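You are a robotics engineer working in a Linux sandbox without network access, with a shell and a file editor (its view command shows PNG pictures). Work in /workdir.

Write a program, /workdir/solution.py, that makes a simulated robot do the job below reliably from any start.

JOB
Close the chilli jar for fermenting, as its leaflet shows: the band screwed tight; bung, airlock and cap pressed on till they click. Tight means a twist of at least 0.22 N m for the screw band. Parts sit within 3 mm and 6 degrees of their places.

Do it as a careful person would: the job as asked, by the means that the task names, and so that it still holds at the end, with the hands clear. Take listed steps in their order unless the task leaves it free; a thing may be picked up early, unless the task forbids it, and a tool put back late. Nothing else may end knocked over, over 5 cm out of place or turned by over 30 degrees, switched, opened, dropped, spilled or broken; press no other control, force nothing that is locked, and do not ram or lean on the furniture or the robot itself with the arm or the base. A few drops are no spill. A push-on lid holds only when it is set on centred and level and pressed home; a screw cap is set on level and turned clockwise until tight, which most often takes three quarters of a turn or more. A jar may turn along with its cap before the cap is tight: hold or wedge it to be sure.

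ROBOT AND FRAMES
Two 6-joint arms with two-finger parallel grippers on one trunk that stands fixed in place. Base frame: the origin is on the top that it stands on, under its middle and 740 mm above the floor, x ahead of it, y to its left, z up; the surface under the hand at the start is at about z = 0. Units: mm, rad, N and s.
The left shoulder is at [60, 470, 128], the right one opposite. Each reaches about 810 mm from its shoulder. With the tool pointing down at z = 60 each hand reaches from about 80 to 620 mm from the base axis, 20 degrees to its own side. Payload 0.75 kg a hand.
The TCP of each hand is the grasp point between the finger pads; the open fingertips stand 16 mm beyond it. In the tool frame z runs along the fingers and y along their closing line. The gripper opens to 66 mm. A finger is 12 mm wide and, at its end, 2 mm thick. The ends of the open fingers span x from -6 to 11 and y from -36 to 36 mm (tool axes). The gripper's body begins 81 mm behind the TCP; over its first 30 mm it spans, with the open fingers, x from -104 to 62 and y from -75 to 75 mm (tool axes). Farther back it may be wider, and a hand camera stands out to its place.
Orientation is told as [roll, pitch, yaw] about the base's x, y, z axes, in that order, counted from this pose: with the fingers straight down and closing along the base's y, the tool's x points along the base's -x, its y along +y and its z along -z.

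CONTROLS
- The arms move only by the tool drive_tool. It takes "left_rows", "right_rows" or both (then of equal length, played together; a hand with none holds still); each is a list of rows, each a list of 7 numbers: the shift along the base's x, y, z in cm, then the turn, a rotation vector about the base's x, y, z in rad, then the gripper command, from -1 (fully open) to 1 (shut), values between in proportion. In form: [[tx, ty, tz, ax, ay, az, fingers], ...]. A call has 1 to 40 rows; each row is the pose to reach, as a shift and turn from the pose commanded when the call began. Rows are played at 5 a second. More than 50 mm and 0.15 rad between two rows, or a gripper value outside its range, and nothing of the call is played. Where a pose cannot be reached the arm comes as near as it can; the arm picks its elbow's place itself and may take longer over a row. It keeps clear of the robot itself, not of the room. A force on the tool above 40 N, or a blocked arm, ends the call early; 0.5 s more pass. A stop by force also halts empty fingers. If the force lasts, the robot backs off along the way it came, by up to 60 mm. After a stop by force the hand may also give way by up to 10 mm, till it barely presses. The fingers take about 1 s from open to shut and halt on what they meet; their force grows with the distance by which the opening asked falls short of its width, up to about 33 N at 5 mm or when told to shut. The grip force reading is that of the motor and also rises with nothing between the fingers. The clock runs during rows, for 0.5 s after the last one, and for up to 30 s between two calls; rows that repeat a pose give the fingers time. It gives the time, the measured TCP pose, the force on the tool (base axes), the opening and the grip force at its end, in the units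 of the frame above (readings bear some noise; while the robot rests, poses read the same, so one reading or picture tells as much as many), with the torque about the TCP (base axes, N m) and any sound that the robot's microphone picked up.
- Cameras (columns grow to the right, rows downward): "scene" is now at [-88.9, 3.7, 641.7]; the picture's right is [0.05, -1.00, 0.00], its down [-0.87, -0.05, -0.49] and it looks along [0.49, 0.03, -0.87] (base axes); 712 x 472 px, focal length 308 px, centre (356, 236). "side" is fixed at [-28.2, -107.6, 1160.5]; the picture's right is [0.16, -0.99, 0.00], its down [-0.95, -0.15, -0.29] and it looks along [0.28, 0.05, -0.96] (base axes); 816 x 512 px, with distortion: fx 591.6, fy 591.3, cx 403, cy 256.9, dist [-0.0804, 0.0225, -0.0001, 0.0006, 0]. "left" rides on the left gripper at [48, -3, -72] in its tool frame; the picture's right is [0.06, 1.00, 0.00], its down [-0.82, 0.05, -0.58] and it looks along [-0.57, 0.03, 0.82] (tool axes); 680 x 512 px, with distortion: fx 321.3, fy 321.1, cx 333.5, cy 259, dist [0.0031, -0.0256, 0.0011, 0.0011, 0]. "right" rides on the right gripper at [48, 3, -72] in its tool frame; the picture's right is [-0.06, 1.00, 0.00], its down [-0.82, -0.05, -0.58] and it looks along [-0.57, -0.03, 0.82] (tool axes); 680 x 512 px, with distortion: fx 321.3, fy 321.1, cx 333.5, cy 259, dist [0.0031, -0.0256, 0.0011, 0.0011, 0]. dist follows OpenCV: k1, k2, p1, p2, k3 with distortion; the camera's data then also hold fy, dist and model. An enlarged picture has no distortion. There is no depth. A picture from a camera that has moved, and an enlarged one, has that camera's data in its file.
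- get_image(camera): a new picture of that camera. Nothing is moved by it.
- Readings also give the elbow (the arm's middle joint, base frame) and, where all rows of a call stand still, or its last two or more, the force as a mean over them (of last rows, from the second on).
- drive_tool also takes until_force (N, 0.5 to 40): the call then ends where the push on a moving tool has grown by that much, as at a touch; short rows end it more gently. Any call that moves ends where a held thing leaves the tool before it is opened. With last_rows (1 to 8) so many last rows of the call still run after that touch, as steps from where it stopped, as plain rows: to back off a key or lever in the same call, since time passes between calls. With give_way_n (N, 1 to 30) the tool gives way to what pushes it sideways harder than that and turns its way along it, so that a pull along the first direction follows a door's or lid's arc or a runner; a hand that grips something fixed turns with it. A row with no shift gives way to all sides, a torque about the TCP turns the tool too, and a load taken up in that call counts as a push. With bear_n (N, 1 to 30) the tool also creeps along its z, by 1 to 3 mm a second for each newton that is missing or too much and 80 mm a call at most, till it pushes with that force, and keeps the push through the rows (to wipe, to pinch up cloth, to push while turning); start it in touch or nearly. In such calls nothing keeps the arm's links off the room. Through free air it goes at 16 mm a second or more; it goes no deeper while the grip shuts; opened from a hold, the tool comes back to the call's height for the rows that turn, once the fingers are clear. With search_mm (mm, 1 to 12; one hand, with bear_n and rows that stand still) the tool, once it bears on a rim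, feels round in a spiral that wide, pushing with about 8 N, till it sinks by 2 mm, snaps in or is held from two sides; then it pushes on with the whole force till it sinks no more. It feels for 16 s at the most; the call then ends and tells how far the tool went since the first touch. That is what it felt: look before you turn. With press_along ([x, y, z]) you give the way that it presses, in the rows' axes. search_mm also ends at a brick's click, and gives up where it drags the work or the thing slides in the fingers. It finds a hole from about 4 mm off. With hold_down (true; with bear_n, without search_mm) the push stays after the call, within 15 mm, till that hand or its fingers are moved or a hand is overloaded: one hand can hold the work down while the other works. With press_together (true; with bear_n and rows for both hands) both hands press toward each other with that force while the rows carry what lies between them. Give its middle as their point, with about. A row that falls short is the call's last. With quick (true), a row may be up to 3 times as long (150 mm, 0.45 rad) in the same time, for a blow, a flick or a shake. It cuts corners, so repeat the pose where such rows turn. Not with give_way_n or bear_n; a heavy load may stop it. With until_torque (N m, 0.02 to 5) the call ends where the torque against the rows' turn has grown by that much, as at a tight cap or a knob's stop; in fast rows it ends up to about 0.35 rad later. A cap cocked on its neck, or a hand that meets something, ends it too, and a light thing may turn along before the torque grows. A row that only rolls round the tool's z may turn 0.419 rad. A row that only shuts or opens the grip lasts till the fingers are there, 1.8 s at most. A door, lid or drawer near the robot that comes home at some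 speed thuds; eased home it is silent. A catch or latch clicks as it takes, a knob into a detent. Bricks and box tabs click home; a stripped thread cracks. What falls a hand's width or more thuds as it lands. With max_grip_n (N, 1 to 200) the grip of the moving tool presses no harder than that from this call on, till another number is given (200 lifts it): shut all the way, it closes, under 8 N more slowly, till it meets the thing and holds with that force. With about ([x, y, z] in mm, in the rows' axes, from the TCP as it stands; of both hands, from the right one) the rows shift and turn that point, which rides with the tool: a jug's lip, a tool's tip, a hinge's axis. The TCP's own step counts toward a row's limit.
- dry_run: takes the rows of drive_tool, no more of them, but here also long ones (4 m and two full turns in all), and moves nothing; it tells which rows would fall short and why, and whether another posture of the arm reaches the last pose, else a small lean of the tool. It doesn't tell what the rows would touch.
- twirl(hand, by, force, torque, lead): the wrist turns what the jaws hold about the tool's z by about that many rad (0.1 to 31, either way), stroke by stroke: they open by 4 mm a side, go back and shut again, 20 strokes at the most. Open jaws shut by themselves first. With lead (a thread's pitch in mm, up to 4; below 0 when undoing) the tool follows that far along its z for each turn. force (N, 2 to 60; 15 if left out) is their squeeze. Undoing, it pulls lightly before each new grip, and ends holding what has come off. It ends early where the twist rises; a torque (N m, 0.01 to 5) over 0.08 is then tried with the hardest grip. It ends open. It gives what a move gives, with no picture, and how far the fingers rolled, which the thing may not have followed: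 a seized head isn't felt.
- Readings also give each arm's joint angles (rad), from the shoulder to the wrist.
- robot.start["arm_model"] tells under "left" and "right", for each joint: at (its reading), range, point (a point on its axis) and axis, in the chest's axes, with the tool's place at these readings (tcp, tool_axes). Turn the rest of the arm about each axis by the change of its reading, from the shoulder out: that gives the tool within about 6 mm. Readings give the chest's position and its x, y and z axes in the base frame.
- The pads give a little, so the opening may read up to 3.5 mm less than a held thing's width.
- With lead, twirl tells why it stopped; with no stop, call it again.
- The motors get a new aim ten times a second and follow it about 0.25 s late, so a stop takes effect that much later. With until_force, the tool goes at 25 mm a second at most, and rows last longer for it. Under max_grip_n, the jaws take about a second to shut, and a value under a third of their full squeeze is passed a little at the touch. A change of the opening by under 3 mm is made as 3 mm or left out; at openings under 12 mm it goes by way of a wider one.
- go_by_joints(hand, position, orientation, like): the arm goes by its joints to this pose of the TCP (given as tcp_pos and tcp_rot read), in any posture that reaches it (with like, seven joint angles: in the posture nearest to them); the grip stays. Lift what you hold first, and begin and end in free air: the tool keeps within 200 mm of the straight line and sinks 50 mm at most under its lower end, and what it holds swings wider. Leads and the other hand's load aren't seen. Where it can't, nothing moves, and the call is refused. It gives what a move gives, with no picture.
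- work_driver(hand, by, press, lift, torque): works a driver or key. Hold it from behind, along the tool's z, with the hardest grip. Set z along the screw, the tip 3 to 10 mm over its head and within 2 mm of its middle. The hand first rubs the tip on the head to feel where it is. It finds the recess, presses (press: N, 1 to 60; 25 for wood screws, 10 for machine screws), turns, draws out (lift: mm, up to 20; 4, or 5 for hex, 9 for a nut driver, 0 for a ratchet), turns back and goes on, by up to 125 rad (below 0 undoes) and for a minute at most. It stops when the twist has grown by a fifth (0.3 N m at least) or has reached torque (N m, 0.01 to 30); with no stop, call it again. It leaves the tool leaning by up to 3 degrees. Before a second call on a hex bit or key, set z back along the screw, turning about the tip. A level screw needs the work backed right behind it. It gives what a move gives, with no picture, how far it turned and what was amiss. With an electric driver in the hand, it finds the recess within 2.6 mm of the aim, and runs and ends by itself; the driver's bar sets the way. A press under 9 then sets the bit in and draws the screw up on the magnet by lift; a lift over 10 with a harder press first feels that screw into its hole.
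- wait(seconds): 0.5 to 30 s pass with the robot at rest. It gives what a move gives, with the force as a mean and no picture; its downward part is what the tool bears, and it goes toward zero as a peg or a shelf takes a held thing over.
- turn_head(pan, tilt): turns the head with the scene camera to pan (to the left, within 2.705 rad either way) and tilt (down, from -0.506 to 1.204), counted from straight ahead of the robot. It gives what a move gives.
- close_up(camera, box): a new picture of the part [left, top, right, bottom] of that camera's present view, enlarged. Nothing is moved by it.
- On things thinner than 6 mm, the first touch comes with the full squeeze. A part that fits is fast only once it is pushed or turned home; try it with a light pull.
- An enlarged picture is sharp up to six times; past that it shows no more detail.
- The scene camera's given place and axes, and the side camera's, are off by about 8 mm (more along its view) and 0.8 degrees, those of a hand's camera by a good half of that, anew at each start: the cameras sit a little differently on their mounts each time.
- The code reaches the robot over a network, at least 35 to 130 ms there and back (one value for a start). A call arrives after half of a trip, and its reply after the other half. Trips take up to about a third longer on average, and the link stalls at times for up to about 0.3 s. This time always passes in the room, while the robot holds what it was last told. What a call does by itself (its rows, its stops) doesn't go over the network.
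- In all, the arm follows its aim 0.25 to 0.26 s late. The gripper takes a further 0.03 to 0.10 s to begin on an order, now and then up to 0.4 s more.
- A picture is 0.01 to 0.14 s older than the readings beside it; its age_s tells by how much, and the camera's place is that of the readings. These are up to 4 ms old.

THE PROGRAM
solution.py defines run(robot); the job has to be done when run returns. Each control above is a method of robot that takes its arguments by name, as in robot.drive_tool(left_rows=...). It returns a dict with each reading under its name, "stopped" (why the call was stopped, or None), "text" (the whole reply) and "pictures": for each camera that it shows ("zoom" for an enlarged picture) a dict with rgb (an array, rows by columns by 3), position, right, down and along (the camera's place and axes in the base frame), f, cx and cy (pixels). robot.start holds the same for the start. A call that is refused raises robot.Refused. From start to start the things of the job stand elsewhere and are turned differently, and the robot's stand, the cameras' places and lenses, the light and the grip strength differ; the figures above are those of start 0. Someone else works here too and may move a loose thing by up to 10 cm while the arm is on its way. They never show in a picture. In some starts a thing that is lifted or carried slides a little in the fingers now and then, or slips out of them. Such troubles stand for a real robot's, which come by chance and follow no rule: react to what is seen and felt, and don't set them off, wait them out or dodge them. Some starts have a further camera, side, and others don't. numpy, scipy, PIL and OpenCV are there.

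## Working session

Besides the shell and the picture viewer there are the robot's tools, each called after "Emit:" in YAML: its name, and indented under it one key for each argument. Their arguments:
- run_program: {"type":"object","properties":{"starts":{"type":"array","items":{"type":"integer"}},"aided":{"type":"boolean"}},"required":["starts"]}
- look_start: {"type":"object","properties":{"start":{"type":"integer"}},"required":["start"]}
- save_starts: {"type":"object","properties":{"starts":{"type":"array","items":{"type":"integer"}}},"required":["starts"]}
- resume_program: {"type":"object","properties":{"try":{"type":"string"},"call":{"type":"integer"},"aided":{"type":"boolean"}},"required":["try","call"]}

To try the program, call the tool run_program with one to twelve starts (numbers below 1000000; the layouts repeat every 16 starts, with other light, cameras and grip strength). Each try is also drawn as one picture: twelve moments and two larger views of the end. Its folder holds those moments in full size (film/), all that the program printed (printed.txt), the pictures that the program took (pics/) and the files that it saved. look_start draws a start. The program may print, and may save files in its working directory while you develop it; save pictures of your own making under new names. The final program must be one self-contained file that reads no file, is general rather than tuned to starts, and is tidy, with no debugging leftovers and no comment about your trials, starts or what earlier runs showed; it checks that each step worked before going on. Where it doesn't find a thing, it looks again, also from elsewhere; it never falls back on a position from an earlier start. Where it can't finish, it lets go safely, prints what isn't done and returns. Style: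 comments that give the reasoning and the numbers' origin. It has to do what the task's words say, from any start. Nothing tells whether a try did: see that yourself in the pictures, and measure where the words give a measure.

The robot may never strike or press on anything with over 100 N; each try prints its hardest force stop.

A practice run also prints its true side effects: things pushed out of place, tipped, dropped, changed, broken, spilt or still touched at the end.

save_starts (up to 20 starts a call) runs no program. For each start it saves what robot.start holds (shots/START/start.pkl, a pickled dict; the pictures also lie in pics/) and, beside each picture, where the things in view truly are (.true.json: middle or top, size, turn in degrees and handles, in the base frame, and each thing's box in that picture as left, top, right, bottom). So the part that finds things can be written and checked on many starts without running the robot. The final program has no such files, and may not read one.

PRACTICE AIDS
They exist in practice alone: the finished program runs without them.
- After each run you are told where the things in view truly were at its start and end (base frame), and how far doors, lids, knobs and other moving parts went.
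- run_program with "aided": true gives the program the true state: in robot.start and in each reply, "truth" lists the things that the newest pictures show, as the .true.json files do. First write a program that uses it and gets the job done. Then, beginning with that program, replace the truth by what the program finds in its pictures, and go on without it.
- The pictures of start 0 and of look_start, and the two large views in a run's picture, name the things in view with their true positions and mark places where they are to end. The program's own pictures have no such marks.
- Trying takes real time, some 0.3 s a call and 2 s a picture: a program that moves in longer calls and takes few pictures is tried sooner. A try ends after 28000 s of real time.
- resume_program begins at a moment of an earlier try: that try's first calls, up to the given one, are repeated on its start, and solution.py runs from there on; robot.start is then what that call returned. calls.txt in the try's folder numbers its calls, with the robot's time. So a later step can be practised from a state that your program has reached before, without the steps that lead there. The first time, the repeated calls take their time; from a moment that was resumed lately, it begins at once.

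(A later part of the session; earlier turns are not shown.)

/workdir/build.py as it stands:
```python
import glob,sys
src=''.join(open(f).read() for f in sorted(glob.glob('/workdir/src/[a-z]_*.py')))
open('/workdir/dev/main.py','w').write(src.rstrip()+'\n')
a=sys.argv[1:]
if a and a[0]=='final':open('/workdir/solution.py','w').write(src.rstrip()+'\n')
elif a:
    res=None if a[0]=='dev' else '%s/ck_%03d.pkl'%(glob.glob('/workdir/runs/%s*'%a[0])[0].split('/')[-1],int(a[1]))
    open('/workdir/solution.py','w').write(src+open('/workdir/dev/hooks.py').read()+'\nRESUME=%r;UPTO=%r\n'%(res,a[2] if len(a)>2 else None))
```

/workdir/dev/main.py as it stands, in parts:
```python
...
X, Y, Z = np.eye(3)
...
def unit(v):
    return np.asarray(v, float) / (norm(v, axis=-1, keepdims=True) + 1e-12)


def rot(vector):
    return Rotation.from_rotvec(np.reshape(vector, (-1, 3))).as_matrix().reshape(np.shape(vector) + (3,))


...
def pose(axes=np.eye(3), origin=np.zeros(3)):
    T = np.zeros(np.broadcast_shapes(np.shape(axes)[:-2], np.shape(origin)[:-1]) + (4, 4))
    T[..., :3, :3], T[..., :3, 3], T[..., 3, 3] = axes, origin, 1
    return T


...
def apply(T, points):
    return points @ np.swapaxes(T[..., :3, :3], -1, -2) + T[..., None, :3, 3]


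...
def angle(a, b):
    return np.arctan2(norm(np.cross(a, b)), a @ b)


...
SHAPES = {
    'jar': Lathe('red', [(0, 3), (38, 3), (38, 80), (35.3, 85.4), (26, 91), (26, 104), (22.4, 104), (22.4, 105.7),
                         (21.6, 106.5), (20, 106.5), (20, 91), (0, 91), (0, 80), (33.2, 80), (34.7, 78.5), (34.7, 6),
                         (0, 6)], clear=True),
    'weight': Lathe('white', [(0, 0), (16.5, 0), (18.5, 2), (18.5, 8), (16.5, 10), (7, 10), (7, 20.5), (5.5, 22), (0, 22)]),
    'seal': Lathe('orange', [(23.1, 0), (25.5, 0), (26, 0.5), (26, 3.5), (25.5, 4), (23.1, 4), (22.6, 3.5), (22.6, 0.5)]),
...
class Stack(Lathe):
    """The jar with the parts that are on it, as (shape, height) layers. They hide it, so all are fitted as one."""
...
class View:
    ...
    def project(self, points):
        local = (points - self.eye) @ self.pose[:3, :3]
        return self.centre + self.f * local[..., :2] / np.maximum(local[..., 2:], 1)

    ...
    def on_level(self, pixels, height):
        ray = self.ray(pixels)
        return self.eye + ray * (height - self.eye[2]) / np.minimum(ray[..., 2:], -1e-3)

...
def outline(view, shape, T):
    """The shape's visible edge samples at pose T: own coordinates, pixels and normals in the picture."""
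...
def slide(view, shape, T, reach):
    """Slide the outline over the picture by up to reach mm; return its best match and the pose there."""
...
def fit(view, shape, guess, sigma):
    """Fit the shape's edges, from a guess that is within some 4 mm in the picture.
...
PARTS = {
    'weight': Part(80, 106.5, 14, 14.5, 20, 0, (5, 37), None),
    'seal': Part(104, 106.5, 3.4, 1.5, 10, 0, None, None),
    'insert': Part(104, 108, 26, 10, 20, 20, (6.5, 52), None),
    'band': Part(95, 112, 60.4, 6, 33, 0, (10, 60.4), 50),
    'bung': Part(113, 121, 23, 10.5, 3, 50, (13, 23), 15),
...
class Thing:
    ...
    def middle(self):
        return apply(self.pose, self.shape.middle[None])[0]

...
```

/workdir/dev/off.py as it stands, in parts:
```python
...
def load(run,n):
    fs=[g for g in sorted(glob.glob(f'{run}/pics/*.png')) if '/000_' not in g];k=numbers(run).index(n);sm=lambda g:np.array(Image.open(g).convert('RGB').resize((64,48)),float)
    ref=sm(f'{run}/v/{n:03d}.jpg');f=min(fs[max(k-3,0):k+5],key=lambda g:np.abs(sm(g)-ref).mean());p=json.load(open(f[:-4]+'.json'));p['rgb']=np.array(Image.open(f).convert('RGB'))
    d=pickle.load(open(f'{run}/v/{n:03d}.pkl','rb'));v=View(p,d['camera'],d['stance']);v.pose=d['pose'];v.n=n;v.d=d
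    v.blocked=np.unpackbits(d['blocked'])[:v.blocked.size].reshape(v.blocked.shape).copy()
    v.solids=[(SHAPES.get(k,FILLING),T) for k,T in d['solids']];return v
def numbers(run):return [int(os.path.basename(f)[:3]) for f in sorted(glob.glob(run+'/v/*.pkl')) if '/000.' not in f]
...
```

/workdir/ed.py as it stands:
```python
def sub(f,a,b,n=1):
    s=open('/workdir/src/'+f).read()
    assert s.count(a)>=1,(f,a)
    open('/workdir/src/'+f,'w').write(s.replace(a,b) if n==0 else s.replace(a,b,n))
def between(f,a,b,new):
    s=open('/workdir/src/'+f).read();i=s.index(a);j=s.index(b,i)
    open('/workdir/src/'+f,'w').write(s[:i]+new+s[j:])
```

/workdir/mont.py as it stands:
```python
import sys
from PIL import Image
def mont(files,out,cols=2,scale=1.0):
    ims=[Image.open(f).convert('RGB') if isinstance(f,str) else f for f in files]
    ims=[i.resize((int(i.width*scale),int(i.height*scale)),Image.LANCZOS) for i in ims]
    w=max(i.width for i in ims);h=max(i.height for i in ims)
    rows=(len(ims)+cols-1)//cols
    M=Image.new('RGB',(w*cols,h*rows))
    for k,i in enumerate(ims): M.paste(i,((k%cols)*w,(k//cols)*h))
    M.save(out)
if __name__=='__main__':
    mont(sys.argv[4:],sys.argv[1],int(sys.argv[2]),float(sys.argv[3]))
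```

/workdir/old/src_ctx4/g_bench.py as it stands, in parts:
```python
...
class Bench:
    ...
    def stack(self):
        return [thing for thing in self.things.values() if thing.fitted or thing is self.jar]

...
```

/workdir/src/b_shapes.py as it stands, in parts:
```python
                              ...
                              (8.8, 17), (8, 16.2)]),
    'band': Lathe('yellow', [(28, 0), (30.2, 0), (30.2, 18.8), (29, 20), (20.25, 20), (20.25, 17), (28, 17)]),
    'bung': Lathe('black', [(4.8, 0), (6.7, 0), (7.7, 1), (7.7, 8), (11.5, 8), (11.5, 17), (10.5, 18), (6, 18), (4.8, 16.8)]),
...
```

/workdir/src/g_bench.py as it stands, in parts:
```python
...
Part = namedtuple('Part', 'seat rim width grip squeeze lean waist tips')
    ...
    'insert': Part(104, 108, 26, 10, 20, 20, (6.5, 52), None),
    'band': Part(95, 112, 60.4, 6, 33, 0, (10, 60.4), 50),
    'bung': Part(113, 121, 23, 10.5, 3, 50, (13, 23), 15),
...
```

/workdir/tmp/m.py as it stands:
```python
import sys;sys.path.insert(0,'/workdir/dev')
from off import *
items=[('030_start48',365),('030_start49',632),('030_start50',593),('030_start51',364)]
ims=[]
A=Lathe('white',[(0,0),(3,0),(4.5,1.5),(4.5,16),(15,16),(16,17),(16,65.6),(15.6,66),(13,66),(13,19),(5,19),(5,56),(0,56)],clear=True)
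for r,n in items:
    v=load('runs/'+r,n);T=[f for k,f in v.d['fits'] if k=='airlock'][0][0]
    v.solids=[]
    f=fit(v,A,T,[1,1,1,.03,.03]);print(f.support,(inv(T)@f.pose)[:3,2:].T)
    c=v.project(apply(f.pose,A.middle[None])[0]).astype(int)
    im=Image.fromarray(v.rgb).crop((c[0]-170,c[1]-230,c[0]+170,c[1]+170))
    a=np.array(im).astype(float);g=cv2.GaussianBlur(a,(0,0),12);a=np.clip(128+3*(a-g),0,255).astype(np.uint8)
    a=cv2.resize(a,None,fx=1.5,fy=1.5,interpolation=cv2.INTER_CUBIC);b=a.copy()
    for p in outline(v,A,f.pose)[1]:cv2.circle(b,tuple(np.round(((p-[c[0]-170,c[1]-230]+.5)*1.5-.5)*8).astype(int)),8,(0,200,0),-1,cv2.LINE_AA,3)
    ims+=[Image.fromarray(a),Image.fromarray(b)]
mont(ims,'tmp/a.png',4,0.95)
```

```bash
cd /workdir && cat > dev/r1.py <<'E'
# collect near views of the jar stack
import sys;sys.path.insert(0,'/workdir/dev')
from off import *
out=[]
for run in sys.argv[1:]:
    run='runs/'+run
    for n in numbers(run):
        d=pickle.load(open(f'{run}/v/{n:03d}.pkl','rb'))
        fs=[f for k,f in d['fits'] if k=='jar']
        if d['camera']=='scene' or not fs:continue
        T,sup,_,share=fs[-1];eye=d['pose'][:3,3]
        if sup<.3 or norm(eye-T[:3,3]-Z*110)>230:continue
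        J=[P for k,P in d['solids'] if k=='jar']
        if not J:continue
        layers=[(k,P[2,3]-J[0][2,3]) for k,P in d['solids'] if k not in('jar','fill') and norm((P-J[0])[:2,3])<1e-6]
        v=load(run,n);v.picture=None
        out.append(dict(run=run,n=n,T=T,layers=layers,v=v))
        print(run,n,round(sup,2),round(share,2),T[:3,3].round(1),np.degrees(T[:2,2]).round(1),'view',round(np.degrees(angle(eye-T[:3,3]-Z*110,Z))),round(norm(eye-T[:3,3]-Z*110)),[(k,round(h,1)) for k,h in layers][-1:])
for o in out:o['v'].solids=o['v'].d['solids'];o['v'].image=None
pickle.dump(out,open('tmp/stackviews.pkl','wb'))
E
python3 dev/r1.py 030_start48 030_start49 030_start50 030_start51 | cut -c10-120 | awk 'NR%2==0'
```

```text
start48 21 0.48 0.67 [239.7 146.2   0.5] [-0.  -0.3] view 31 158 []
start48 32 0.44 0.7 [226.  141.8   8.3] [ 4.3 -1.2] view 41 162 []
start48 75 0.56 0.65 [240.9 144.7   0.4] [ 0.2 -0.1] view 20 125 []
start48 137 0.41 0.9 [242.5 144.4  -0.1] [0.3 0.3] view 13 134 [('weight', np.float64(80.0))]
start48 154 0.42 0.98 [242.3 143.8   0.4] [0.2 0.6] view 20 127 [('seal', np.float64(104.0))]
start48 178 0.44 0.33 [238.6 143.3   0.4] [1.4 1. ] view 22 121 [('seal', np.float64(104.0))]
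start48 221 0.59 0.66 [239.6 144.6   0.1] [ 0.9 -0.1] view 12 142 [('insert', np.float64(104.0))]
start48 246 0.39 0.99 [241.2 143.5  -0.4] [-0.4  0.5] view 19 136 [('band', np.float64(96.1))]
start48 306 0.43 0.44 [240.3 145.8  -2.1] [ 0.6 -1.2] view 26 139 [('band', np.float64(95.0))]
start48 324 0.36 0.98 [240.6 145.1  -1.9] [-0.  -0.5] view 16 153 [('bung', np.float64(116.5))]
start48 363 0.52 0.44 [240.9 145.   -2.6] [-0.7 -0.4] view 19 200 [('bung', np.float64(113.0))]
start48 383 0.41 0.98 [240.5 144.9   0.5] [-0.1 -0.4] view 13 199 [('airlock', np.float64(116.1))]
start48 417 0.49 0.92 [240.2 145.1  -2.3] [ 0.  -0.5] view 11 210 [('airlock', np.float64(115.0))]
start48 467 0.49 0.65 [244.1 145.7  -2.8] [-1.7 -0.7] view 4 218 [('float', np.float64(138.0))]
start48 491 0.54 0.99 [240.4 144.6  -0.5] [ 0.1 -0.3] view 13 205 [('cap', np.float64(174.8))]
start49 13 0.44 0.94 [189.1  33.7  10.5] [2.  1.6] view 56 229 []
start49 32 0.38 1.0 [186.6  45.5   2.7] [-0.3 -0.4] view 47 202 []
start49 37 0.36 1.0 [186.3  40.3   0.3] [-0.2  0.3] view 24 155 []
start49 81 0.51 0.57 [187.5  39.2   0.4] [-0.1 -0. ] view 21 121 []
start49 127 0.39 0.91 [186.9  40.    0.3] [-0.2 -0.2] view 15 130 [('weight', np.float64(80.0))]
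start49 145 0.39 0.95 [187.3  41.3   0.9] [-0.2 -1.2] view 20 122 [('seal', np.float64(104.0))]
start49 164 0.43 0.36 [187.   41.    0.6] [-0.2 -1.1] view 22 116 [('seal', np.float64(104.0))]
start49 206 0.55 0.67 [186.9  40.5   0. ] [-0.  -0.8] view 13 139 [('insert', np.float64(104.0))]
start49 237 0.4 0.99 [185.3  38.4  -0.5] [-0.4  0.6] view 21 132 [('band', np.float64(96.4))]
start49 335 0.79 0.03 [183.   40.3  -0.5] [ 0. -0.] view 46 99 [('band', np.float64(95.0))]
start49 380 0.44 0.36 [181.7  40.9  -0.7] [ 0.2 -0.3] view 23 159 [('band', np.float64(95.0))]
start49 396 0.44 0.92 [183.8  40.1   0.1] [-0.9 -0. ] view 17 149 [('bung', np.float64(114.7))]
start49 617 0.42 0.58 [180.   39.6  -2.5] [-0.   0.2] view 23 205 [('bung', np.float64(113.0))]
start49 629 0.48 0.58 [180.2  40.   -1.5] [ 0.1 -0. ] view 23 199 [('bung', np.float64(113.0))]
start49 651 0.39 0.83 [183.2  39.7  -1.9] [-0.1  0.4] view 19 196 [('airlock', np.float64(117.1))]
start49 693 0.48 0.86 [184.   39.8  -2.2] [-0.8 -0.2] view 11 205 [('airlock', np.float64(115.0))]
start49 742 0.4 0.43 [182.   39.1   0.8] [-0.3  0.2] view 16 193 [('float', np.float64(138.0))]
start49 765 0.52 0.94 [184.   38.5  -2.3] [-0.9  0.4] view 13 205 [('cap', np.float64(176.9))]
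start50 16 0.43 1.0 [246.5 178.4   4.5] [-0.  -0.2] view 30 154 []
start50 24 0.43 1.0 [244.8 172.7   1.1] [ 0.2 -0.1] view 5 138 []
start50 75 0.52 0.79 [246.9 175.8   0.3] [ 0.1 -0.2] view 11 142 []
start50 94 0.37 0.97 [247.  175.6   0.8] [ 0.2 -0. ] view 21 118 [('weight', np.float64(80.0))]
start50 118 0.4 0.72 [246.5 175.1  -0.1] [0.5 0.1] view 26 109 [('weight', np.float64(80.0))]
start50 141 0.45 0.81 [247.  173.8   0.2] [0.1 1.1] view 17 161 [('weight', np.float64(80.0))]
start50 158 0.4 0.9 [250.6 174.2   0.4] [-0. -0.] view 15 131 [('weight', np.float64(80.0))]
start50 172 0.41 0.99 [247.2 172.7   2.5] [2.7 1.1] view 21 122 [('seal', np.float64(104.0))]
start50 199 0.54 0.1 [248.9 173.5   0.7] [1.  0.7] view 6 120 [('seal', np.float64(104.0))]
start50 208 0.5 0.1 [251.2 174.    0.4] [-0.2  0.5] view 8 122 [('seal', np.float64(104.0))]
start50 217 0.5 0.12 [249.2 174.2   1. ] [0.9 0.5] view 6 120 [('seal', np.float64(104.0))]
start50 258 0.36 0.38 [250.5 174.2   0.2] [-0.2  0.1] view 21 118 [('seal', np.float64(104.0))]
start50 301 0.54 0.56 [249.9 176.4   0.9] [-0.2 -1.5] view 13 140 [('insert', np.float64(104.0))]
start50 334 0.37 0.97 [250.5 172.2  -0.7] [-0.4  0.6] view 19 134 [('band', np.float64(96.4))]
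start50 391 0.42 0.73 [252.  172.9  -1.9] [0.3 0.6] view 16 153 [('band', np.float64(95.0))]
start50 412 0.43 0.97 [252.8 174.6  -0.4] [-0.1 -0.5] view 17 149 [('bung', np.float64(115.3))]
start50 433 0.52 0.51 [252.  173.9   0.3] [-0.2 -0.4] view 93 186 [('bung', np.float64(113.0))]
start50 572 0.44 0.71 [248.7 177.9  -4.1] [ 1.  -1.3] view 23 164 [('bung', np.float64(113.0))]
start50 593 0.44 0.69 [252.4 176.3  -4.1] [ 0.1 -1.2] view 21 168 [('bung', np.float64(113.0))]
start50 616 0.43 0.77 [249.8 178.5  -3.8] [ 0.7 -2.1] view 21 172 [('bung', np.float64(113.0))]
start51 30 0.44 1.0 [130.8  15.2   4.8] [1.8 0.3] view 6 131 []
start51 35 0.4 0.93 [139.1   9.7   0.5] [-0.4  0.2] view 18 142 []
start51 81 0.45 0.83 [143.6  11.   -1.6] [-0.3 -0.3] view 12 151 []
start51 101 0.35 0.93 [142.7  13.1  -1.1] [-0.3 -0.3] view 20 130 [('weight', np.float64(80.0))]
start51 121 0.36 0.67 [143.1  12.2  -0.9] [-0.4 -0.3] view 25 116 [('weight', np.float64(80.0))]
start51 152 0.44 0.7 [143.   12.5   1.3] [-0.9  0.5] view 11 146 [('seal', np.float64(104.0))]
start51 172 0.41 0.94 [142.9  12.1  -0.8] [-0.4  0.1] view 19 149 [('insert', np.float64(104.0))]
start51 191 0.44 0.6 [143.4  12.6   0. ] [-0.4 -0.1] view 24 126 [('insert', np.float64(104.0))]
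start51 207 0.44 0.65 [143.1  11.9  -0.8] [-0.2  0.4] view 18 128 [('insert', np.float64(104.0))]
start51 269 0.36 0.98 [142.1  13.7  -2.6] [-0.2 -0.9] view 21 143 [('band', np.float64(95.0))]
start51 292 0.36 0.7 [141.6  13.9  -2.4] [-0.2 -1. ] view 20 140 [('band', np.float64(95.0))]
start51 334 0.39 0.98 [141.5  13.7   0.1] [-0.2 -0.8] view 18 157 [('bung', np.float64(113.0))]
start51 362 0.48 0.68 [138.8  16.1  -3.1] [ 0.3 -1.3] view 25 195 [('bung', np.float64(113.0))]
start51 378 0.51 0.7 [141.9  15.   -5. ] [-0.4 -1.1] view 23 197 [('bung', np.float64(113.0))]
start51 395 0.47 0.69 [139.9  14.7  -2.6] [ 0.2 -1. ] view 24 194 [('bung', np.float64(113.0))]
start51 420 0.45 0.63 [139.3  14.7  -1.4] [ 0.7 -0.6] view 17 193 [('airlock', np.float64(117.4))]
start51 465 0.43 0.92 [141.5  14.   -2.7] [-0.2 -0.9] view 12 221 [('airlock', np.float64(115.0))]
start51 517 0.48 0.46 [142.2  11.2  -3. ] [-0.5  0.9] view 1 227 [('float', np.float64(138.0))]
start51 534 0.46 0.97 [141.2  13.8   0.9] [-0.2 -0.7] view 14 207 [('cap', np.float64(173.6))]
```

```bash
cd /workdir && cat > dev/r2.py <<'E'
# heat map of ring evidence in the (r,z) plane for the stack at a stage
import sys;sys.path.insert(0,'/workdir/dev')
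from off import *
D=pickle.load(open('tmp/stackviews.pkl','rb'))
def heat(sel,rr,zz,ref,sector=None):
    H=np.zeros((len(zz),len(rr)));N=np.zeros_like(H)+1e-9
    for o in D:
        if not sel(o):continue
        v=o['v'];v.image=cv2.GaussianBlur(v.rgb.astype(np.float32),(0,0),0.7)
        st=Stack([(SHAPES[k],h) for k,h in o['layers']])
        c=v.on_level(v.project(apply(o['T'],Z[None]*ref)[0]),ref);T=pose(origin=c-Z*ref)
        held=[(SHAPES[k],P) for k,P in v.d['solids'] if k not in('jar','fill') and k not in [a for a,_ in o['layers']] and P[2,3]>100]
        gx,gy=cv2.Sobel(v.image,-1,1,0)/8,cv2.Sobel(v.image,-1,0,1)/8
        a=np.linspace(0,2*np.pi,72,endpoint=False)
        R,ZZ,A=np.meshgrid(rr,zz,a)
        P=np.stack([R*np.cos(A),R*np.sin(A),ZZ],-1)+T[:3,3];tn=np.stack([-np.sin(A),np.cos(A),0*A],-1)
        px=v.project(P);al=unit(v.project(P+.01*tn)-px);nm=al[...,::-1]*[-1,1]
        x,y=px[...,0].astype(np.float32).reshape(len(zz),-1),px[...,1].astype(np.float32).reshape(len(zz),-1)
        g=norm(cv2.remap(gx,x,y,cv2.INTER_LINEAR).reshape(*R.shape,3)*nm[...,:1]+cv2.remap(gy,x,y,cv2.INTER_LINEAR).reshape(*R.shape,3)*nm[...,1:],axis=-1)
        ok=cv2.remap((v.blocked==0).astype(np.float32),x,y,cv2.INTER_NEAREST).reshape(R.shape)
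        H+=(ok*g/(g+8)).sum(-1);N+=ok.sum(-1)
    return H/N
def show(H,rr,zz,layers,name):
    im=np.clip((H-np.percentile(H,5))/(H.max()-np.percentile(H,5)),0,1)[::-1]*255
    k=4;im=cv2.applyColorMap(cv2.resize(im.astype(np.uint8),None,fx=k,fy=k,interpolation=cv2.INTER_CUBIC),cv2.COLORMAP_INFERNO)
    s=k/(rr[1]-rr[0]);f=lambda r,z:(int((r-rr[0])*s+k/2),int((zz[-1]-z)*s+k/2))
    for sh,h in layers:
        cv2.polylines(im,[np.array([f(r,z+h) for r,z in sh.section])],True,(0,255,0),1)
    from scipy.ndimage import maximum_filter
    pk=np.argwhere((H==maximum_filter(H,9))&(H>np.percentile(H,90)))
    print(name,sorted([(round(rr[j],1),round(zz[i],1),round(H[i,j],2)) for i,j in pk],key=lambda t:-t[2])[:14])
    return Image.fromarray(im[...,::-1].copy())
if __name__=='__main__':
    rr=np.arange(2,40,.15);zz=np.arange(90,136,.15)
    top=lambda o:o['layers'][-1] if o['layers'] else ('',0)
    L=[(SHAPES[k],PARTS[k].seat) for k in('seal','insert','band','bung')]
    a=show(heat(lambda o:top(o)[0]=='band' and top(o)[1]==95 and o['v'].d['fits'][-1][1][3]>.3,rr,zz,115),rr,zz,L[:3],'band')
    b=show(heat(lambda o:top(o)[0]=='bung' and top(o)[1]==113,rr,zz,115),rr,zz,L,'bung')
    mont([a,b],'tmp/a.png',2,.9)
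E
python3 dev/r2.py 2>&1 | sed 's/np.float64//g'
```

```text
band [((29.7), (113.6), (0.62)), ((19.8), (114.6), (0.61)), ((19.7), (113.3), (0.59)), ((28.5), (115.1), (0.58)), ((7.8), (120.8), (0.55)), ((12.8), (122.6), (0.38)), ((8.3), (104.9), (0.35)), ((7.8), (106.8), (0.34)), ((4.7), (110.7), (0.33)), ((14.9), (121.7), (0.33)), ((15.2), (122.9), (0.33)), ((14.3), (124.4), (0.32)), ((13.7), (125.6), (0.32)), ((13.1), (126.8), (0.31))]
bung [((19.7), (113.4), (0.56)), ((29.3), (113.4), (0.56)), ((11.6), (121.5), (0.53)), ((11.6), (129.8), (0.52)), ((12.2), (124.4), (0.51)), ((10.5), (131.1), (0.46)), ((4.8), (129.8), (0.45)), ((8.7), (109.8), (0.42)), ((6.0), (131.1), (0.4)), ((2.0), (91.4), (0.38)), ((2.7), (93.6), (0.38)), ((2.2), (120.6), (0.38))]
```

View /workdir/tmp/a.png

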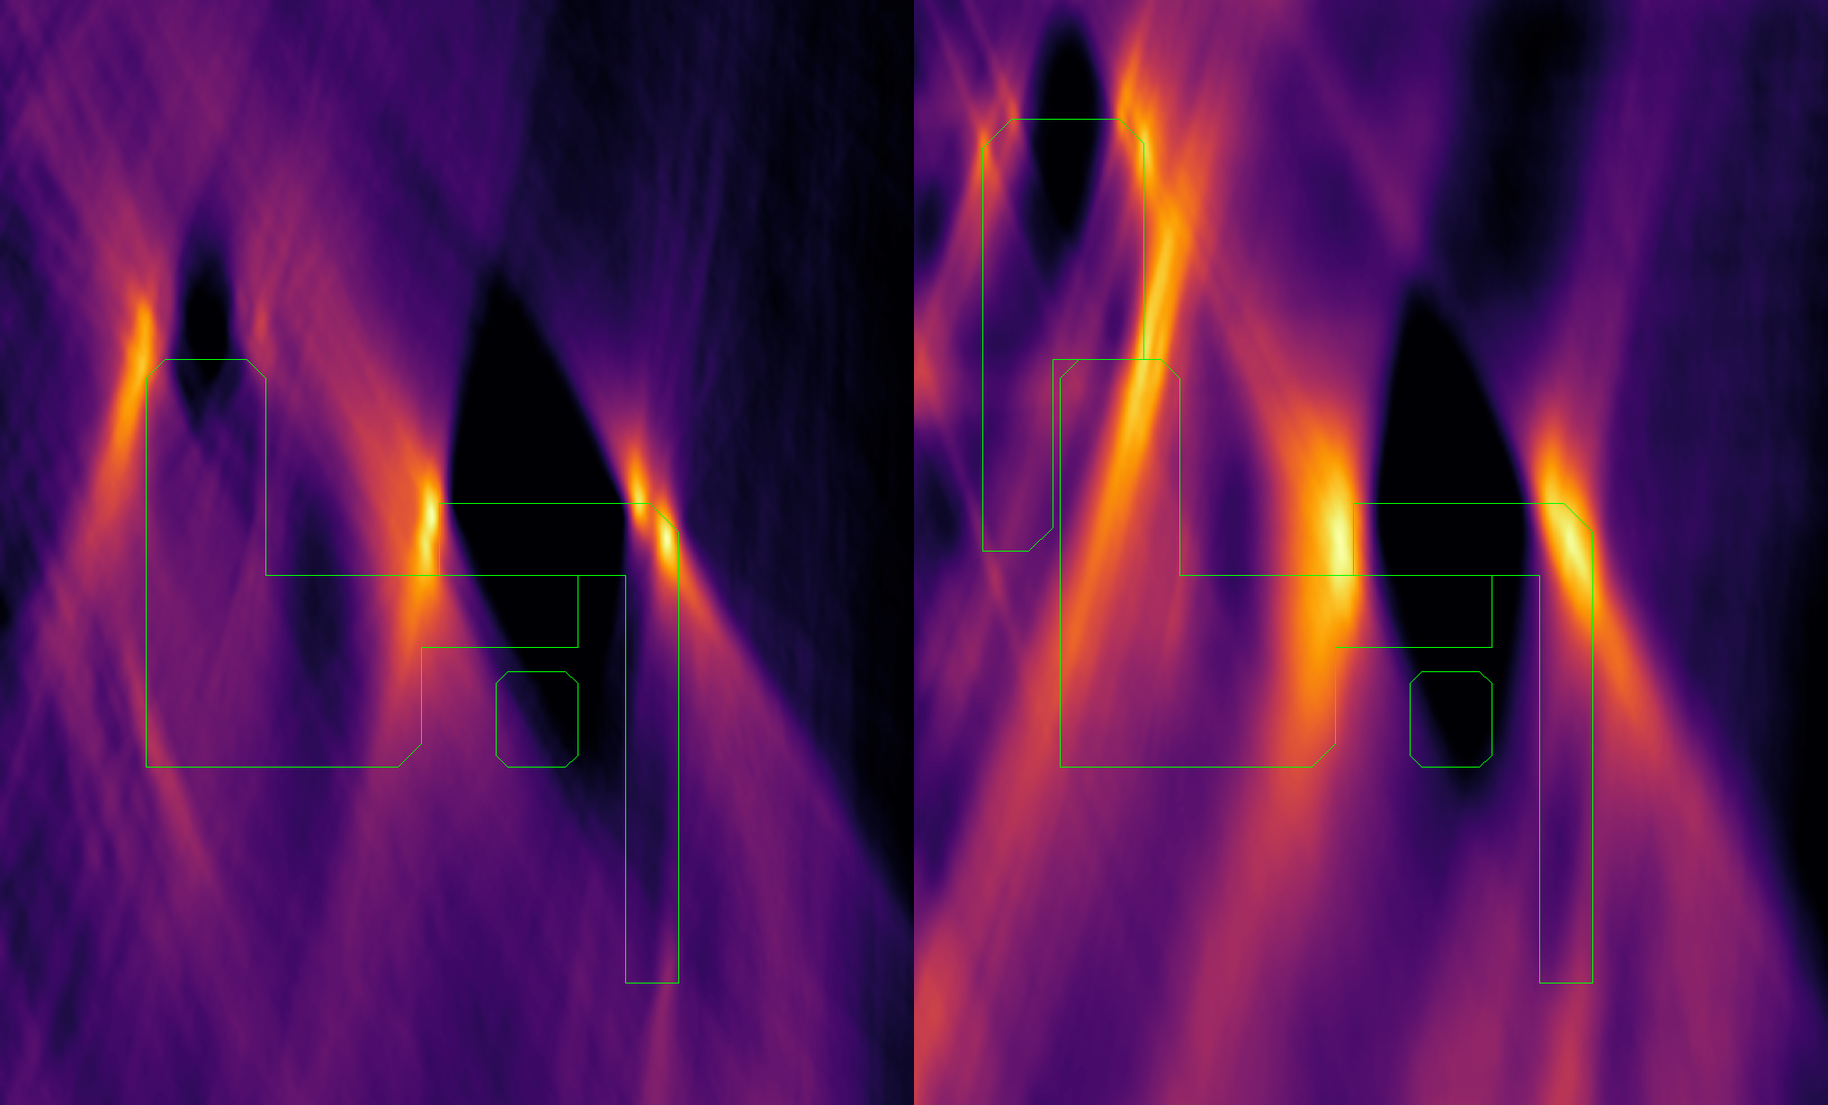

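```bash
cd /workdir && cat > dev/r3.py <<'E'
# heat maps for single parts on the table
import sys;sys.path.insert(0,'/workdir/dev')
from off import *
from r2 import show
def collect(name,runs):
    out=[]
    for run in runs:
        run='runs/'+run
        for n in numbers(run):
            d=pickle.load(open(f'{run}/v/{n:03d}.pkl','rb'))
            fs=[f for k,f in d['fits'] if k==name]
            if d['camera']=='scene' or not fs:continue
            T,sup,_,share=fs[-1];eye=d['pose'][:3,3]
            lev=16 if name=='seal' else 0
            if sup<.35 or share<.6 or norm(eye-T[:3,3]-Z*SHAPES[name].height)>175 or abs(T[2,3]-lev)>4 or T[2,2]<.99:continue
            if name=='jar' and any(k not in('jar','fill') and P[2,3]>100 for k,P in d['solids']):continue
            out.append((load(run,n),T,lev))
    return out
def heat(items,rr,zz,ref):
    H=np.zeros((len(zz),len(rr)));N=np.zeros_like(H)+1e-9
    for v,T0,lev in items:
        c=v.on_level(v.project(apply(T0,Z[None]*ref)[0]),ref+lev);T=pose(origin=c-Z*ref)
        gx,gy=cv2.Sobel(v.image,-1,1,0)/8,cv2.Sobel(v.image,-1,0,1)/8
        a=np.linspace(0,2*np.pi,72,endpoint=False)
        R,ZZ,A=np.meshgrid(rr,zz,a)
        P=np.stack([R*np.cos(A),R*np.sin(A),ZZ],-1)+T[:3,3];tn=np.stack([-np.sin(A),np.cos(A),0*A],-1)
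        px=v.project(P);al=unit(v.project(P+.01*tn)-px);nm=al[...,::-1]*[-1,1]
        x,y=px[...,0].astype(np.float32).reshape(len(zz),-1),px[...,1].astype(np.float32).reshape(len(zz),-1)
        g=norm(cv2.remap(gx,x,y,cv2.INTER_LINEAR).reshape(*R.shape,3)*nm[...,:1]+cv2.remap(gy,x,y,cv2.INTER_LINEAR).reshape(*R.shape,3)*nm[...,1:],axis=-1)
        ok=cv2.remap((v.blocked==0).astype(np.float32),x,y,cv2.INTER_NEAREST).reshape(R.shape)
        H+=(ok*g/(g+8)).sum(-1);N+=ok.sum(-1)
    return H/N
ims=[]
for name in sys.argv[1:]:
    it=collect(name,['030_start48','030_start49','030_start50','030_start51']);sh=SHAPES[name]
    print(name,len(it),'z',np.round([T[2,3]-l for v,T,l in it],1))
    rr=np.arange(2,40 if name=='jar' else 33,.2);zz=np.arange(72,110,.2) if name=='jar' else np.arange(-2,38 if name=='float' else 25,.2)
    ims.append(show(heat(it,rr,zz,sh.height),rr,zz,[(sh,0)],name))
mont(ims,'tmp/a.png',4,.75)
E
python3 dev/r3.py jar weight seal insert band bung float cap 2>&1 | sed 's/np.float64//g; s/(\([0-9.-]*\))/\1/g'
```

```text
jar 11 z [ 0.5  0.8  0.5  0.3  0.3  0.9  1.1  0.8  0.5 -0.  -1.1]
jar [(34.8, 78.4, 0.56), (20.0, 106.4, 0.56), (33.6, 82.0, 0.53), (25.6, 96.2, 0.5), (21.4, 103.6, 0.5), (26.2, 103.8, 0.5), (26.0, 91.2, 0.49), (26.4, 94.4, 0.49), (25.6, 99.0, 0.47), (20.0, 90.8, 0.45), (25.8, 101.4, 0.45), (19.2, 85.8, 0.43), (18.6, 87.6, 0.43), (23.0, 109.0, 0.42)]
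weight 4 z [0.6 3.7 0.8 2.5]
weight [(18.6, 8.0, 0.73), (20.4, -2.0, 0.61), (20.6, 0.8, 0.6), (7.0, 19.2, 0.51), (12.0, 24.8, 0.47), (7.6, 12.2, 0.46)]
seal 8 z [-0.1  0.3  1.5  1.8  0.8  1.2  1.7  1.1]
seal [(22.8, 3.2, 0.7), (22.6, 1.0, 0.69), (26.2, 3.2, 0.68), (25.8, -1.8, 0.55), (26.0, -0.4, 0.54), (23.4, 7.8, 0.53), (20.0, 12.8, 0.44), (21.0, 14.8, 0.42)]
insert 5 z [-0.4  0.7  0.6 -0.2 -0.7]
insert [(26.2, 7.2, 0.9), (8.0, 16.0, 0.9), (8.6, -2.0, 0.65)]
band 5 z [-2.7 -1.1 -2.2 -2.7 -2.2]
band [(20.0, 19.8, 0.89), (29.6, 18.4, 0.82), (29.2, -2.0, 0.52)]
bung 4 z [0.1 0.5 0.9 0.6]
bung [(4.8, 16.8, 0.64), (11.6, 17.0, 0.58), (10.8, 18.4, 0.57), (12.4, 11.8, 0.48), (12.0, 1.8, 0.45), (14.6, 9.6, 0.38)]
float 6 z [-1.6  0.   0.6  0.5 -0.8 -0. ]
float [(9.8, 34.8, 0.74), (9.4, 36.4, 0.74), (10.6, 2.2, 0.46), (13.4, 7.4, 0.39), (10.8, 10.8, 0.39), (13.2, 2.2, 0.37), (12.6, 0.2, 0.36), (16.0, 13.0, 0.36), (10.6, 14.8, 0.36), (10.6, 18.0, 0.36)]
cap 3 z [1.1 0.2 2.9]
cap [(19.6, 12.2, 0.79), (20.6, 3.6, 0.66)]
```

View /workdir/tmp/a.png

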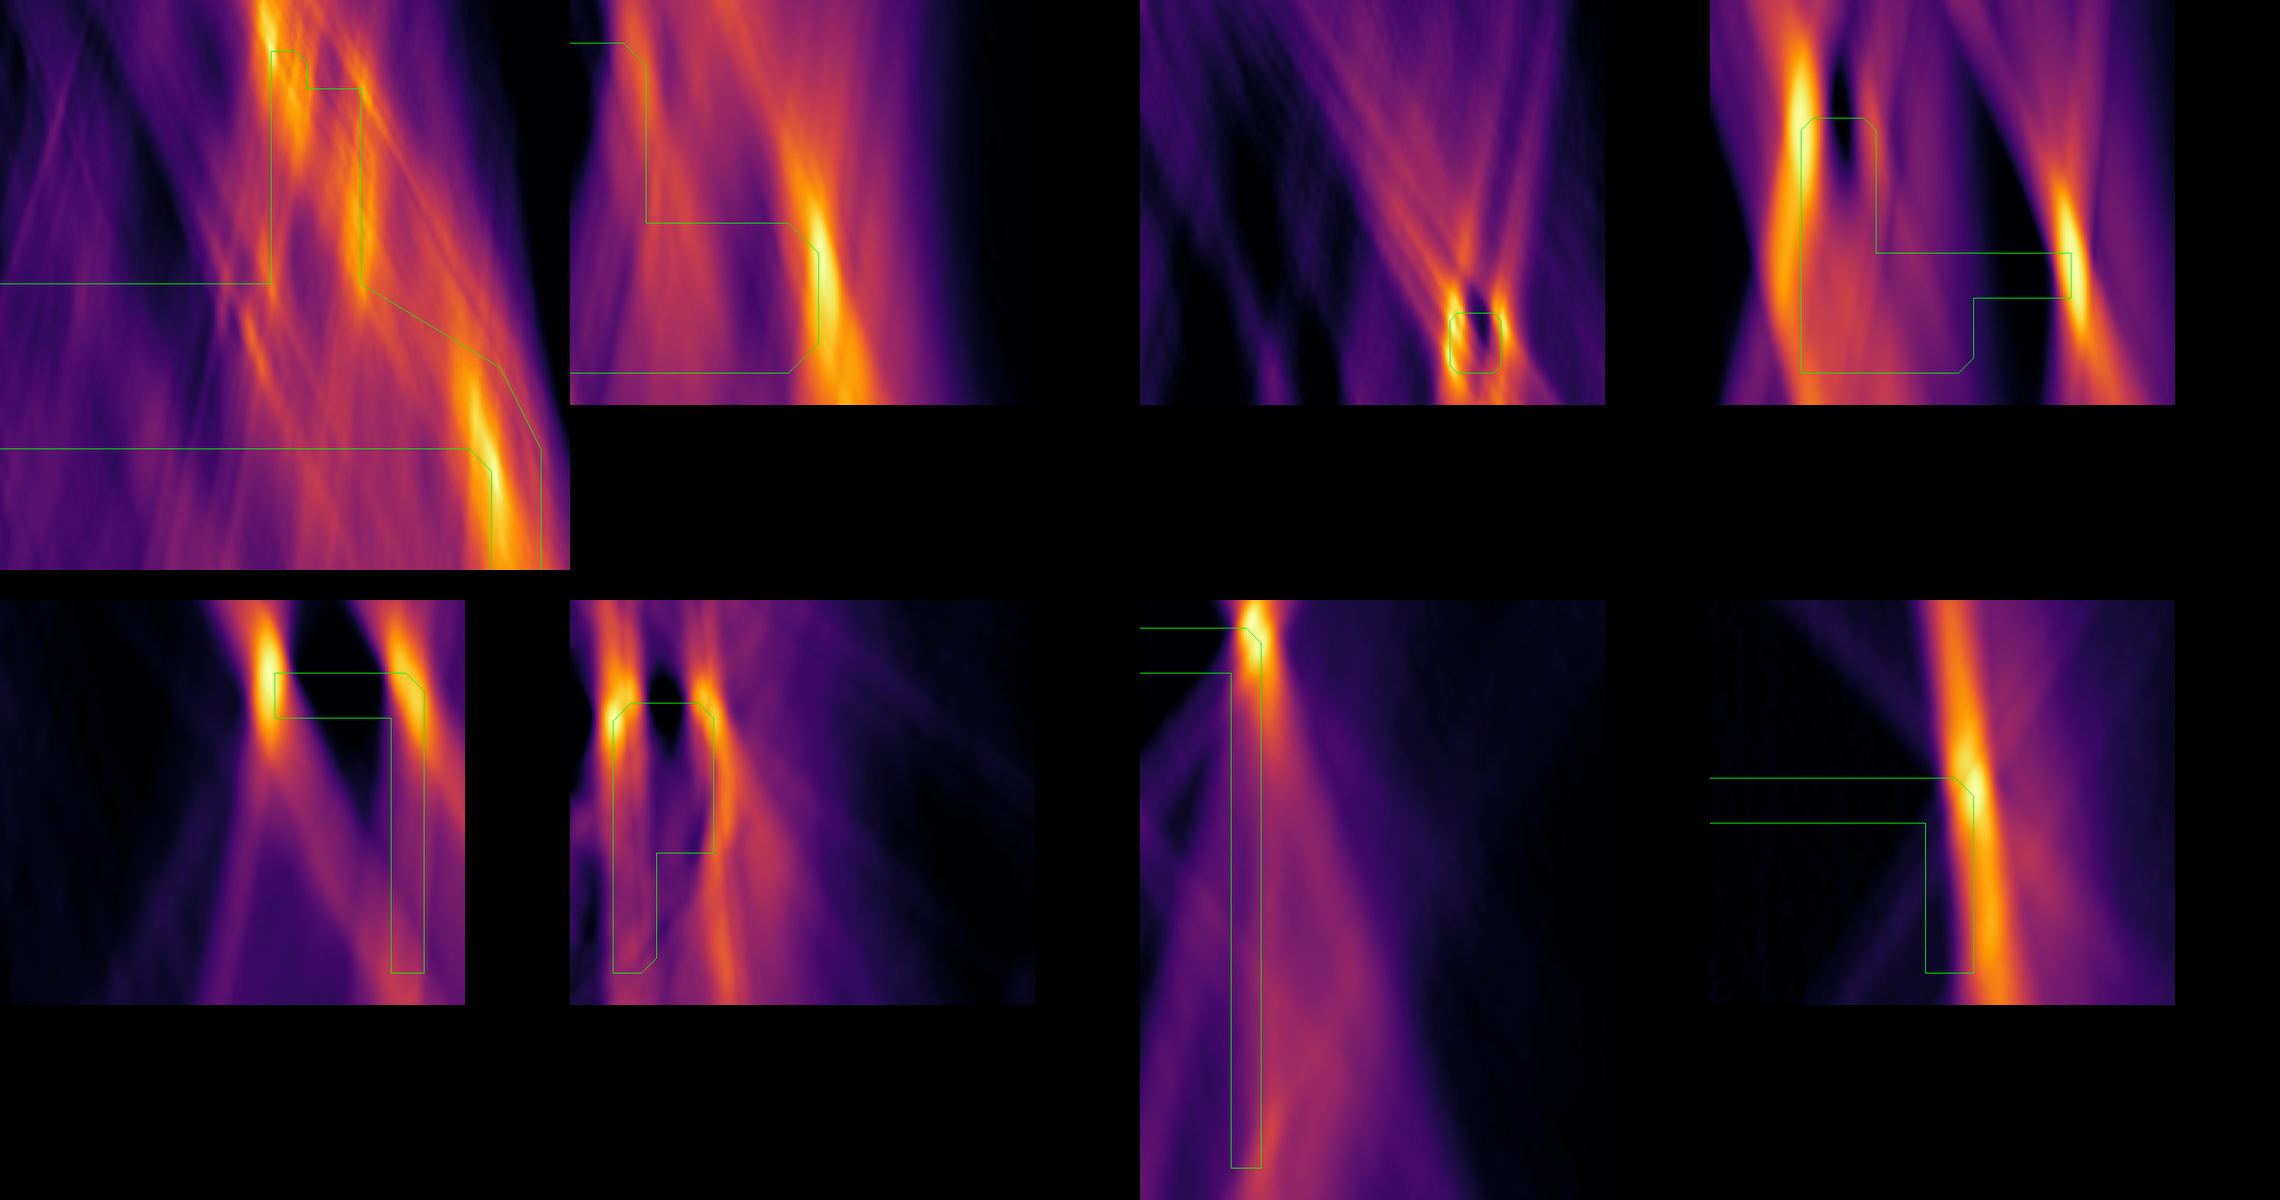

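```bash
cd /workdir && cp -r src old/src_ctx6 && cat > tmp/e.py <<'E'
from ed import *
sub('b_shapes.py',"[(28, 0), (30.2, 0), (30.2, 18.8), (29, 20), (20.25, 20), (20.25, 17), (28, 17)]","[(27.6, 0), (29.7, 0), (29.7, 18.7), (28.5, 20), (19.85, 20), (19.85, 17), (27.6, 17)]")
sub('g_bench.py',"Part(95, 112, 60.4, 6, 33, 0, (10, 60.4), 50)","Part(95, 112, 60, 6, 33, 0, (10, 60), 50)")
E
PYTHONPATH=. python3 tmp/e.py; python3 build.py; cat > dev/r4.py <<'E'
import sys;sys.path.insert(0,'/workdir/dev')
from off import *
class Cull(Lathe):
    def __init__(s,*a,**k):
        super().__init__(*a,**k)
        S=s.section;d=np.roll(S,-1,0)-S;n=d[:,::-1]*[1,-1]
        P=s.rings[0];r=np.hypot(P[:,0],P[:,1]);k=norm(np.c_[r,P[:,2]][:,None]-S,axis=-1).argmin(1);out=unit(P*[1,1,0])
        s.normals=np.stack([out*n[j,:1]+Z*n[j,1:] for j in (k,k-1)])
    def edges(s,eye):
        full=s.rings;keep=((s.normals*(eye-full[0])).sum(-1)>0).any(0)
        s.rings=(full[0][keep],full[1][keep]);r=super().edges(eye);s.rings=full;return r
sec=[(0,0),(3,0),(4.5,1.5),(4.5,16),(15,16),(16,17),(16,65.6),(15.6,66),(13,66),(13,19),(5,19),(5,54.5),(3.5,56),(0,56)]
M={'old':SHAPES['airlock'],'cull':Cull('white',sec,clear=True)}
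G={'48':[363,365],'49':[617,619,629,632],'50':[570,572,591,593,613,616],'51':[362,364,378,381,395,398],'50b':[514,521,528],'50c':[465,471]}
rng=np.random.default_rng(1)
for g,ns in G.items():
    vs=[load('runs/030_start'+g[:2],n) for n in ns]
    ref=inv(vs[0].pose)@[f for k,f in vs[0].d['fits'] if k=='airlock'][0][0] if g!='50' else inv(vs[2].pose)@[f for k,f in vs[2].d['fits'] if k=='airlock'][0][0]
    for name,A in M.items():
      for sig in ([2,2,2,.08,.08],[1.5,.7,2,.015,.05]):
        res=[];sup=[]
        for v in vs:
            v.solids=[]
            for k in range(3):
                T=v.pose@ref@pose(rot([0,rng.normal()*.02,0]),rng.normal(size=3)*[1,.3,1])
                f=fit(v,A,slide(v,A,T,8)[1],sig);res.append((inv(v.pose@ref)@f.pose)[:3,3]);sup.append(f.support)
        print(g,name,sig[1],'mean',np.mean(res,0),'sd',np.std(res,0),'sup %.2f'%min(sup))
E
python3 dev/r4.py
```

```text
48 old 2 mean [0.01 0.01 0.  ] sd [0.01 0.01 0.01] sup 0.50
48 old 0.7 mean [ 0.01 -0.   -0.  ] sd [0.04 0.02 0.01] sup 0.50
48 cull 2 mean [-0.06 -0.02  0.02] sd [0.02 0.   0.01] sup 0.34
48 cull 0.7 mean [-0.06 -0.02  0.03] sd [0.06 0.01 0.02] sup 0.34
49 old 2 mean [0.95 1.11 0.47] sd [0.05 0.01 0.03] sup 0.44
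49 old 0.7 mean [0.96 1.09 0.47] sd [0.05 0.02 0.04] sup 0.44
49 cull 2 mean [0.88 1.12 0.48] sd [0.03 0.01 0.04] sup 0.32
49 cull 0.7 mean [0.87 1.11 0.48] sd [0.03 0.01 0.04] sup 0.32
50 old 2 mean [ 1.34 -0.02 -1.24] sd [1.36 0.45 1.72] sup 0.29
50 old 0.7 mean [ 1.24  0.11 -1.19] sd [1.77 0.76 1.41] sup 0.21
50 cull 2 mean [ 0.05  0.29 -1.57] sd [1.14 0.19 2.22] sup 0.23
50 cull 0.7 mean [-0.2   0.3  -1.62] sd [0.91 0.07 2.36] sup 0.27
51 old 2 mean [ 0.57 -0.12 -0.41] sd [0.07 0.06 0.07] sup 0.46
51 old 0.7 mean [ 0.59 -0.08 -0.41] sd [0.09 0.04 0.08] sup 0.46
51 cull 2 mean [ 0.49 -0.11 -0.42] sd [0.09 0.04 0.06] sup 0.35
51 cull 0.7 mean [ 0.49 -0.1  -0.42] sd [0.09 0.03 0.06] sup 0.35
50b old 2 mean [ 0.88 -1.17 -0.66] sd [1.37 1.66 0.68] sup 0.33
50b old 0.7 mean [ 0.44 -1.69 -0.58] sd [1.4  1.96 0.7 ] sup 0.28
50b cull 2 mean [ 0.91 -0.12 -0.25] sd [1.04 0.39 0.79] sup 0.35
50b cull 0.7 mean [ 1.   -0.2  -0.05] sd [1.32 0.51 0.91] sup 0.29
50c old 2 mean [ 0.07 -1.44 -1.15] sd [1.44 1.87 1.19] sup 0.36
50c old 0.7 mean [-0.54 -2.23 -1.02] sd [1.66 2.53 1.25] sup 0.37
50c cull 2 mean [ 1.89 -0.17 -1.2 ] sd [1.96 0.35 0.95] sup 0.41
50c cull 0.7 mean [ 0.87 -0.31 -1.45] sd [1.27 0.35 0.67] sup 0.42
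```

```bash
cd /workdir && sed -n '1,/^M=/p' dev/r4.py > tmp/m.py && cat >> tmp/m.py <<'E'
ns=[570,572,591,593,613,616,521,528]
vs=[load('runs/030_start50',n) for n in ns];A=M['cull'];ims=[]
ref=inv(vs[2].pose)@[f for k,f in vs[2].d['fits'] if k=='airlock'][0][0]
for v in vs:
    v.solids=[];T=v.pose@ref if v.n>550 else [f for k,f in v.d['fits'] if k=='airlock'][0][0]
    f=fit(v,A,slide(v,A,T,8)[1],[1.5,.7,2,.015,.05]);print(v.n,round(f.support,2),(inv(T)@f.pose)[:3,3],np.degrees((inv(T)@f.pose)[:2,2]))
    c=v.project(apply(f.pose,A.middle[None])[0]).astype(int)
    im=Image.fromarray(v.rgb).crop((c[0]-150,c[1]-200,c[0]+150,c[1]+170))
    a=np.array(im).astype(float);g=cv2.GaussianBlur(a,(0,0),12);a=np.clip(128+3*(a-g),0,255).astype(np.uint8)
    b=cv2.resize(a,None,fx=1.5,fy=1.5,interpolation=cv2.INTER_CUBIC)
    for p in outline(v,A,f.pose)[1][::2]:cv2.circle(b,tuple(np.round(((p-[c[0]-150,c[1]-200]+.5)*1.5-.5)*8).astype(int)),8,(0,200,0),-1,cv2.LINE_AA,3)
    ims+=[Image.fromarray(b)]
mont(ims,'tmp/a.png',4,1)
E
python3 tmp/m.py
```

```text
570 0.39 [0.76 0.33 2.12] [-1.13 -0.47]
572 0.41 [ 0.28  0.26 -1.05] [-0.02 -0.32]
591 0.41 [ 0.37  0.23 -1.22] [-0.15 -0.29]
593 0.4 [ 0.36  0.23 -1.2 ] [-0.15 -0.28]
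613 0.21 [ 4.31 -0.52 -2.41] [-1.17  0.21]
616 0.3 [-0.32  0.45 -2.84] [ 0.1  -0.47]
521 0.42 [-0.03  0.02  0.01] [-0.04 -0.04]
528 0.41 [1.04 0.01 0.29] [-1.11 -0.03]
```

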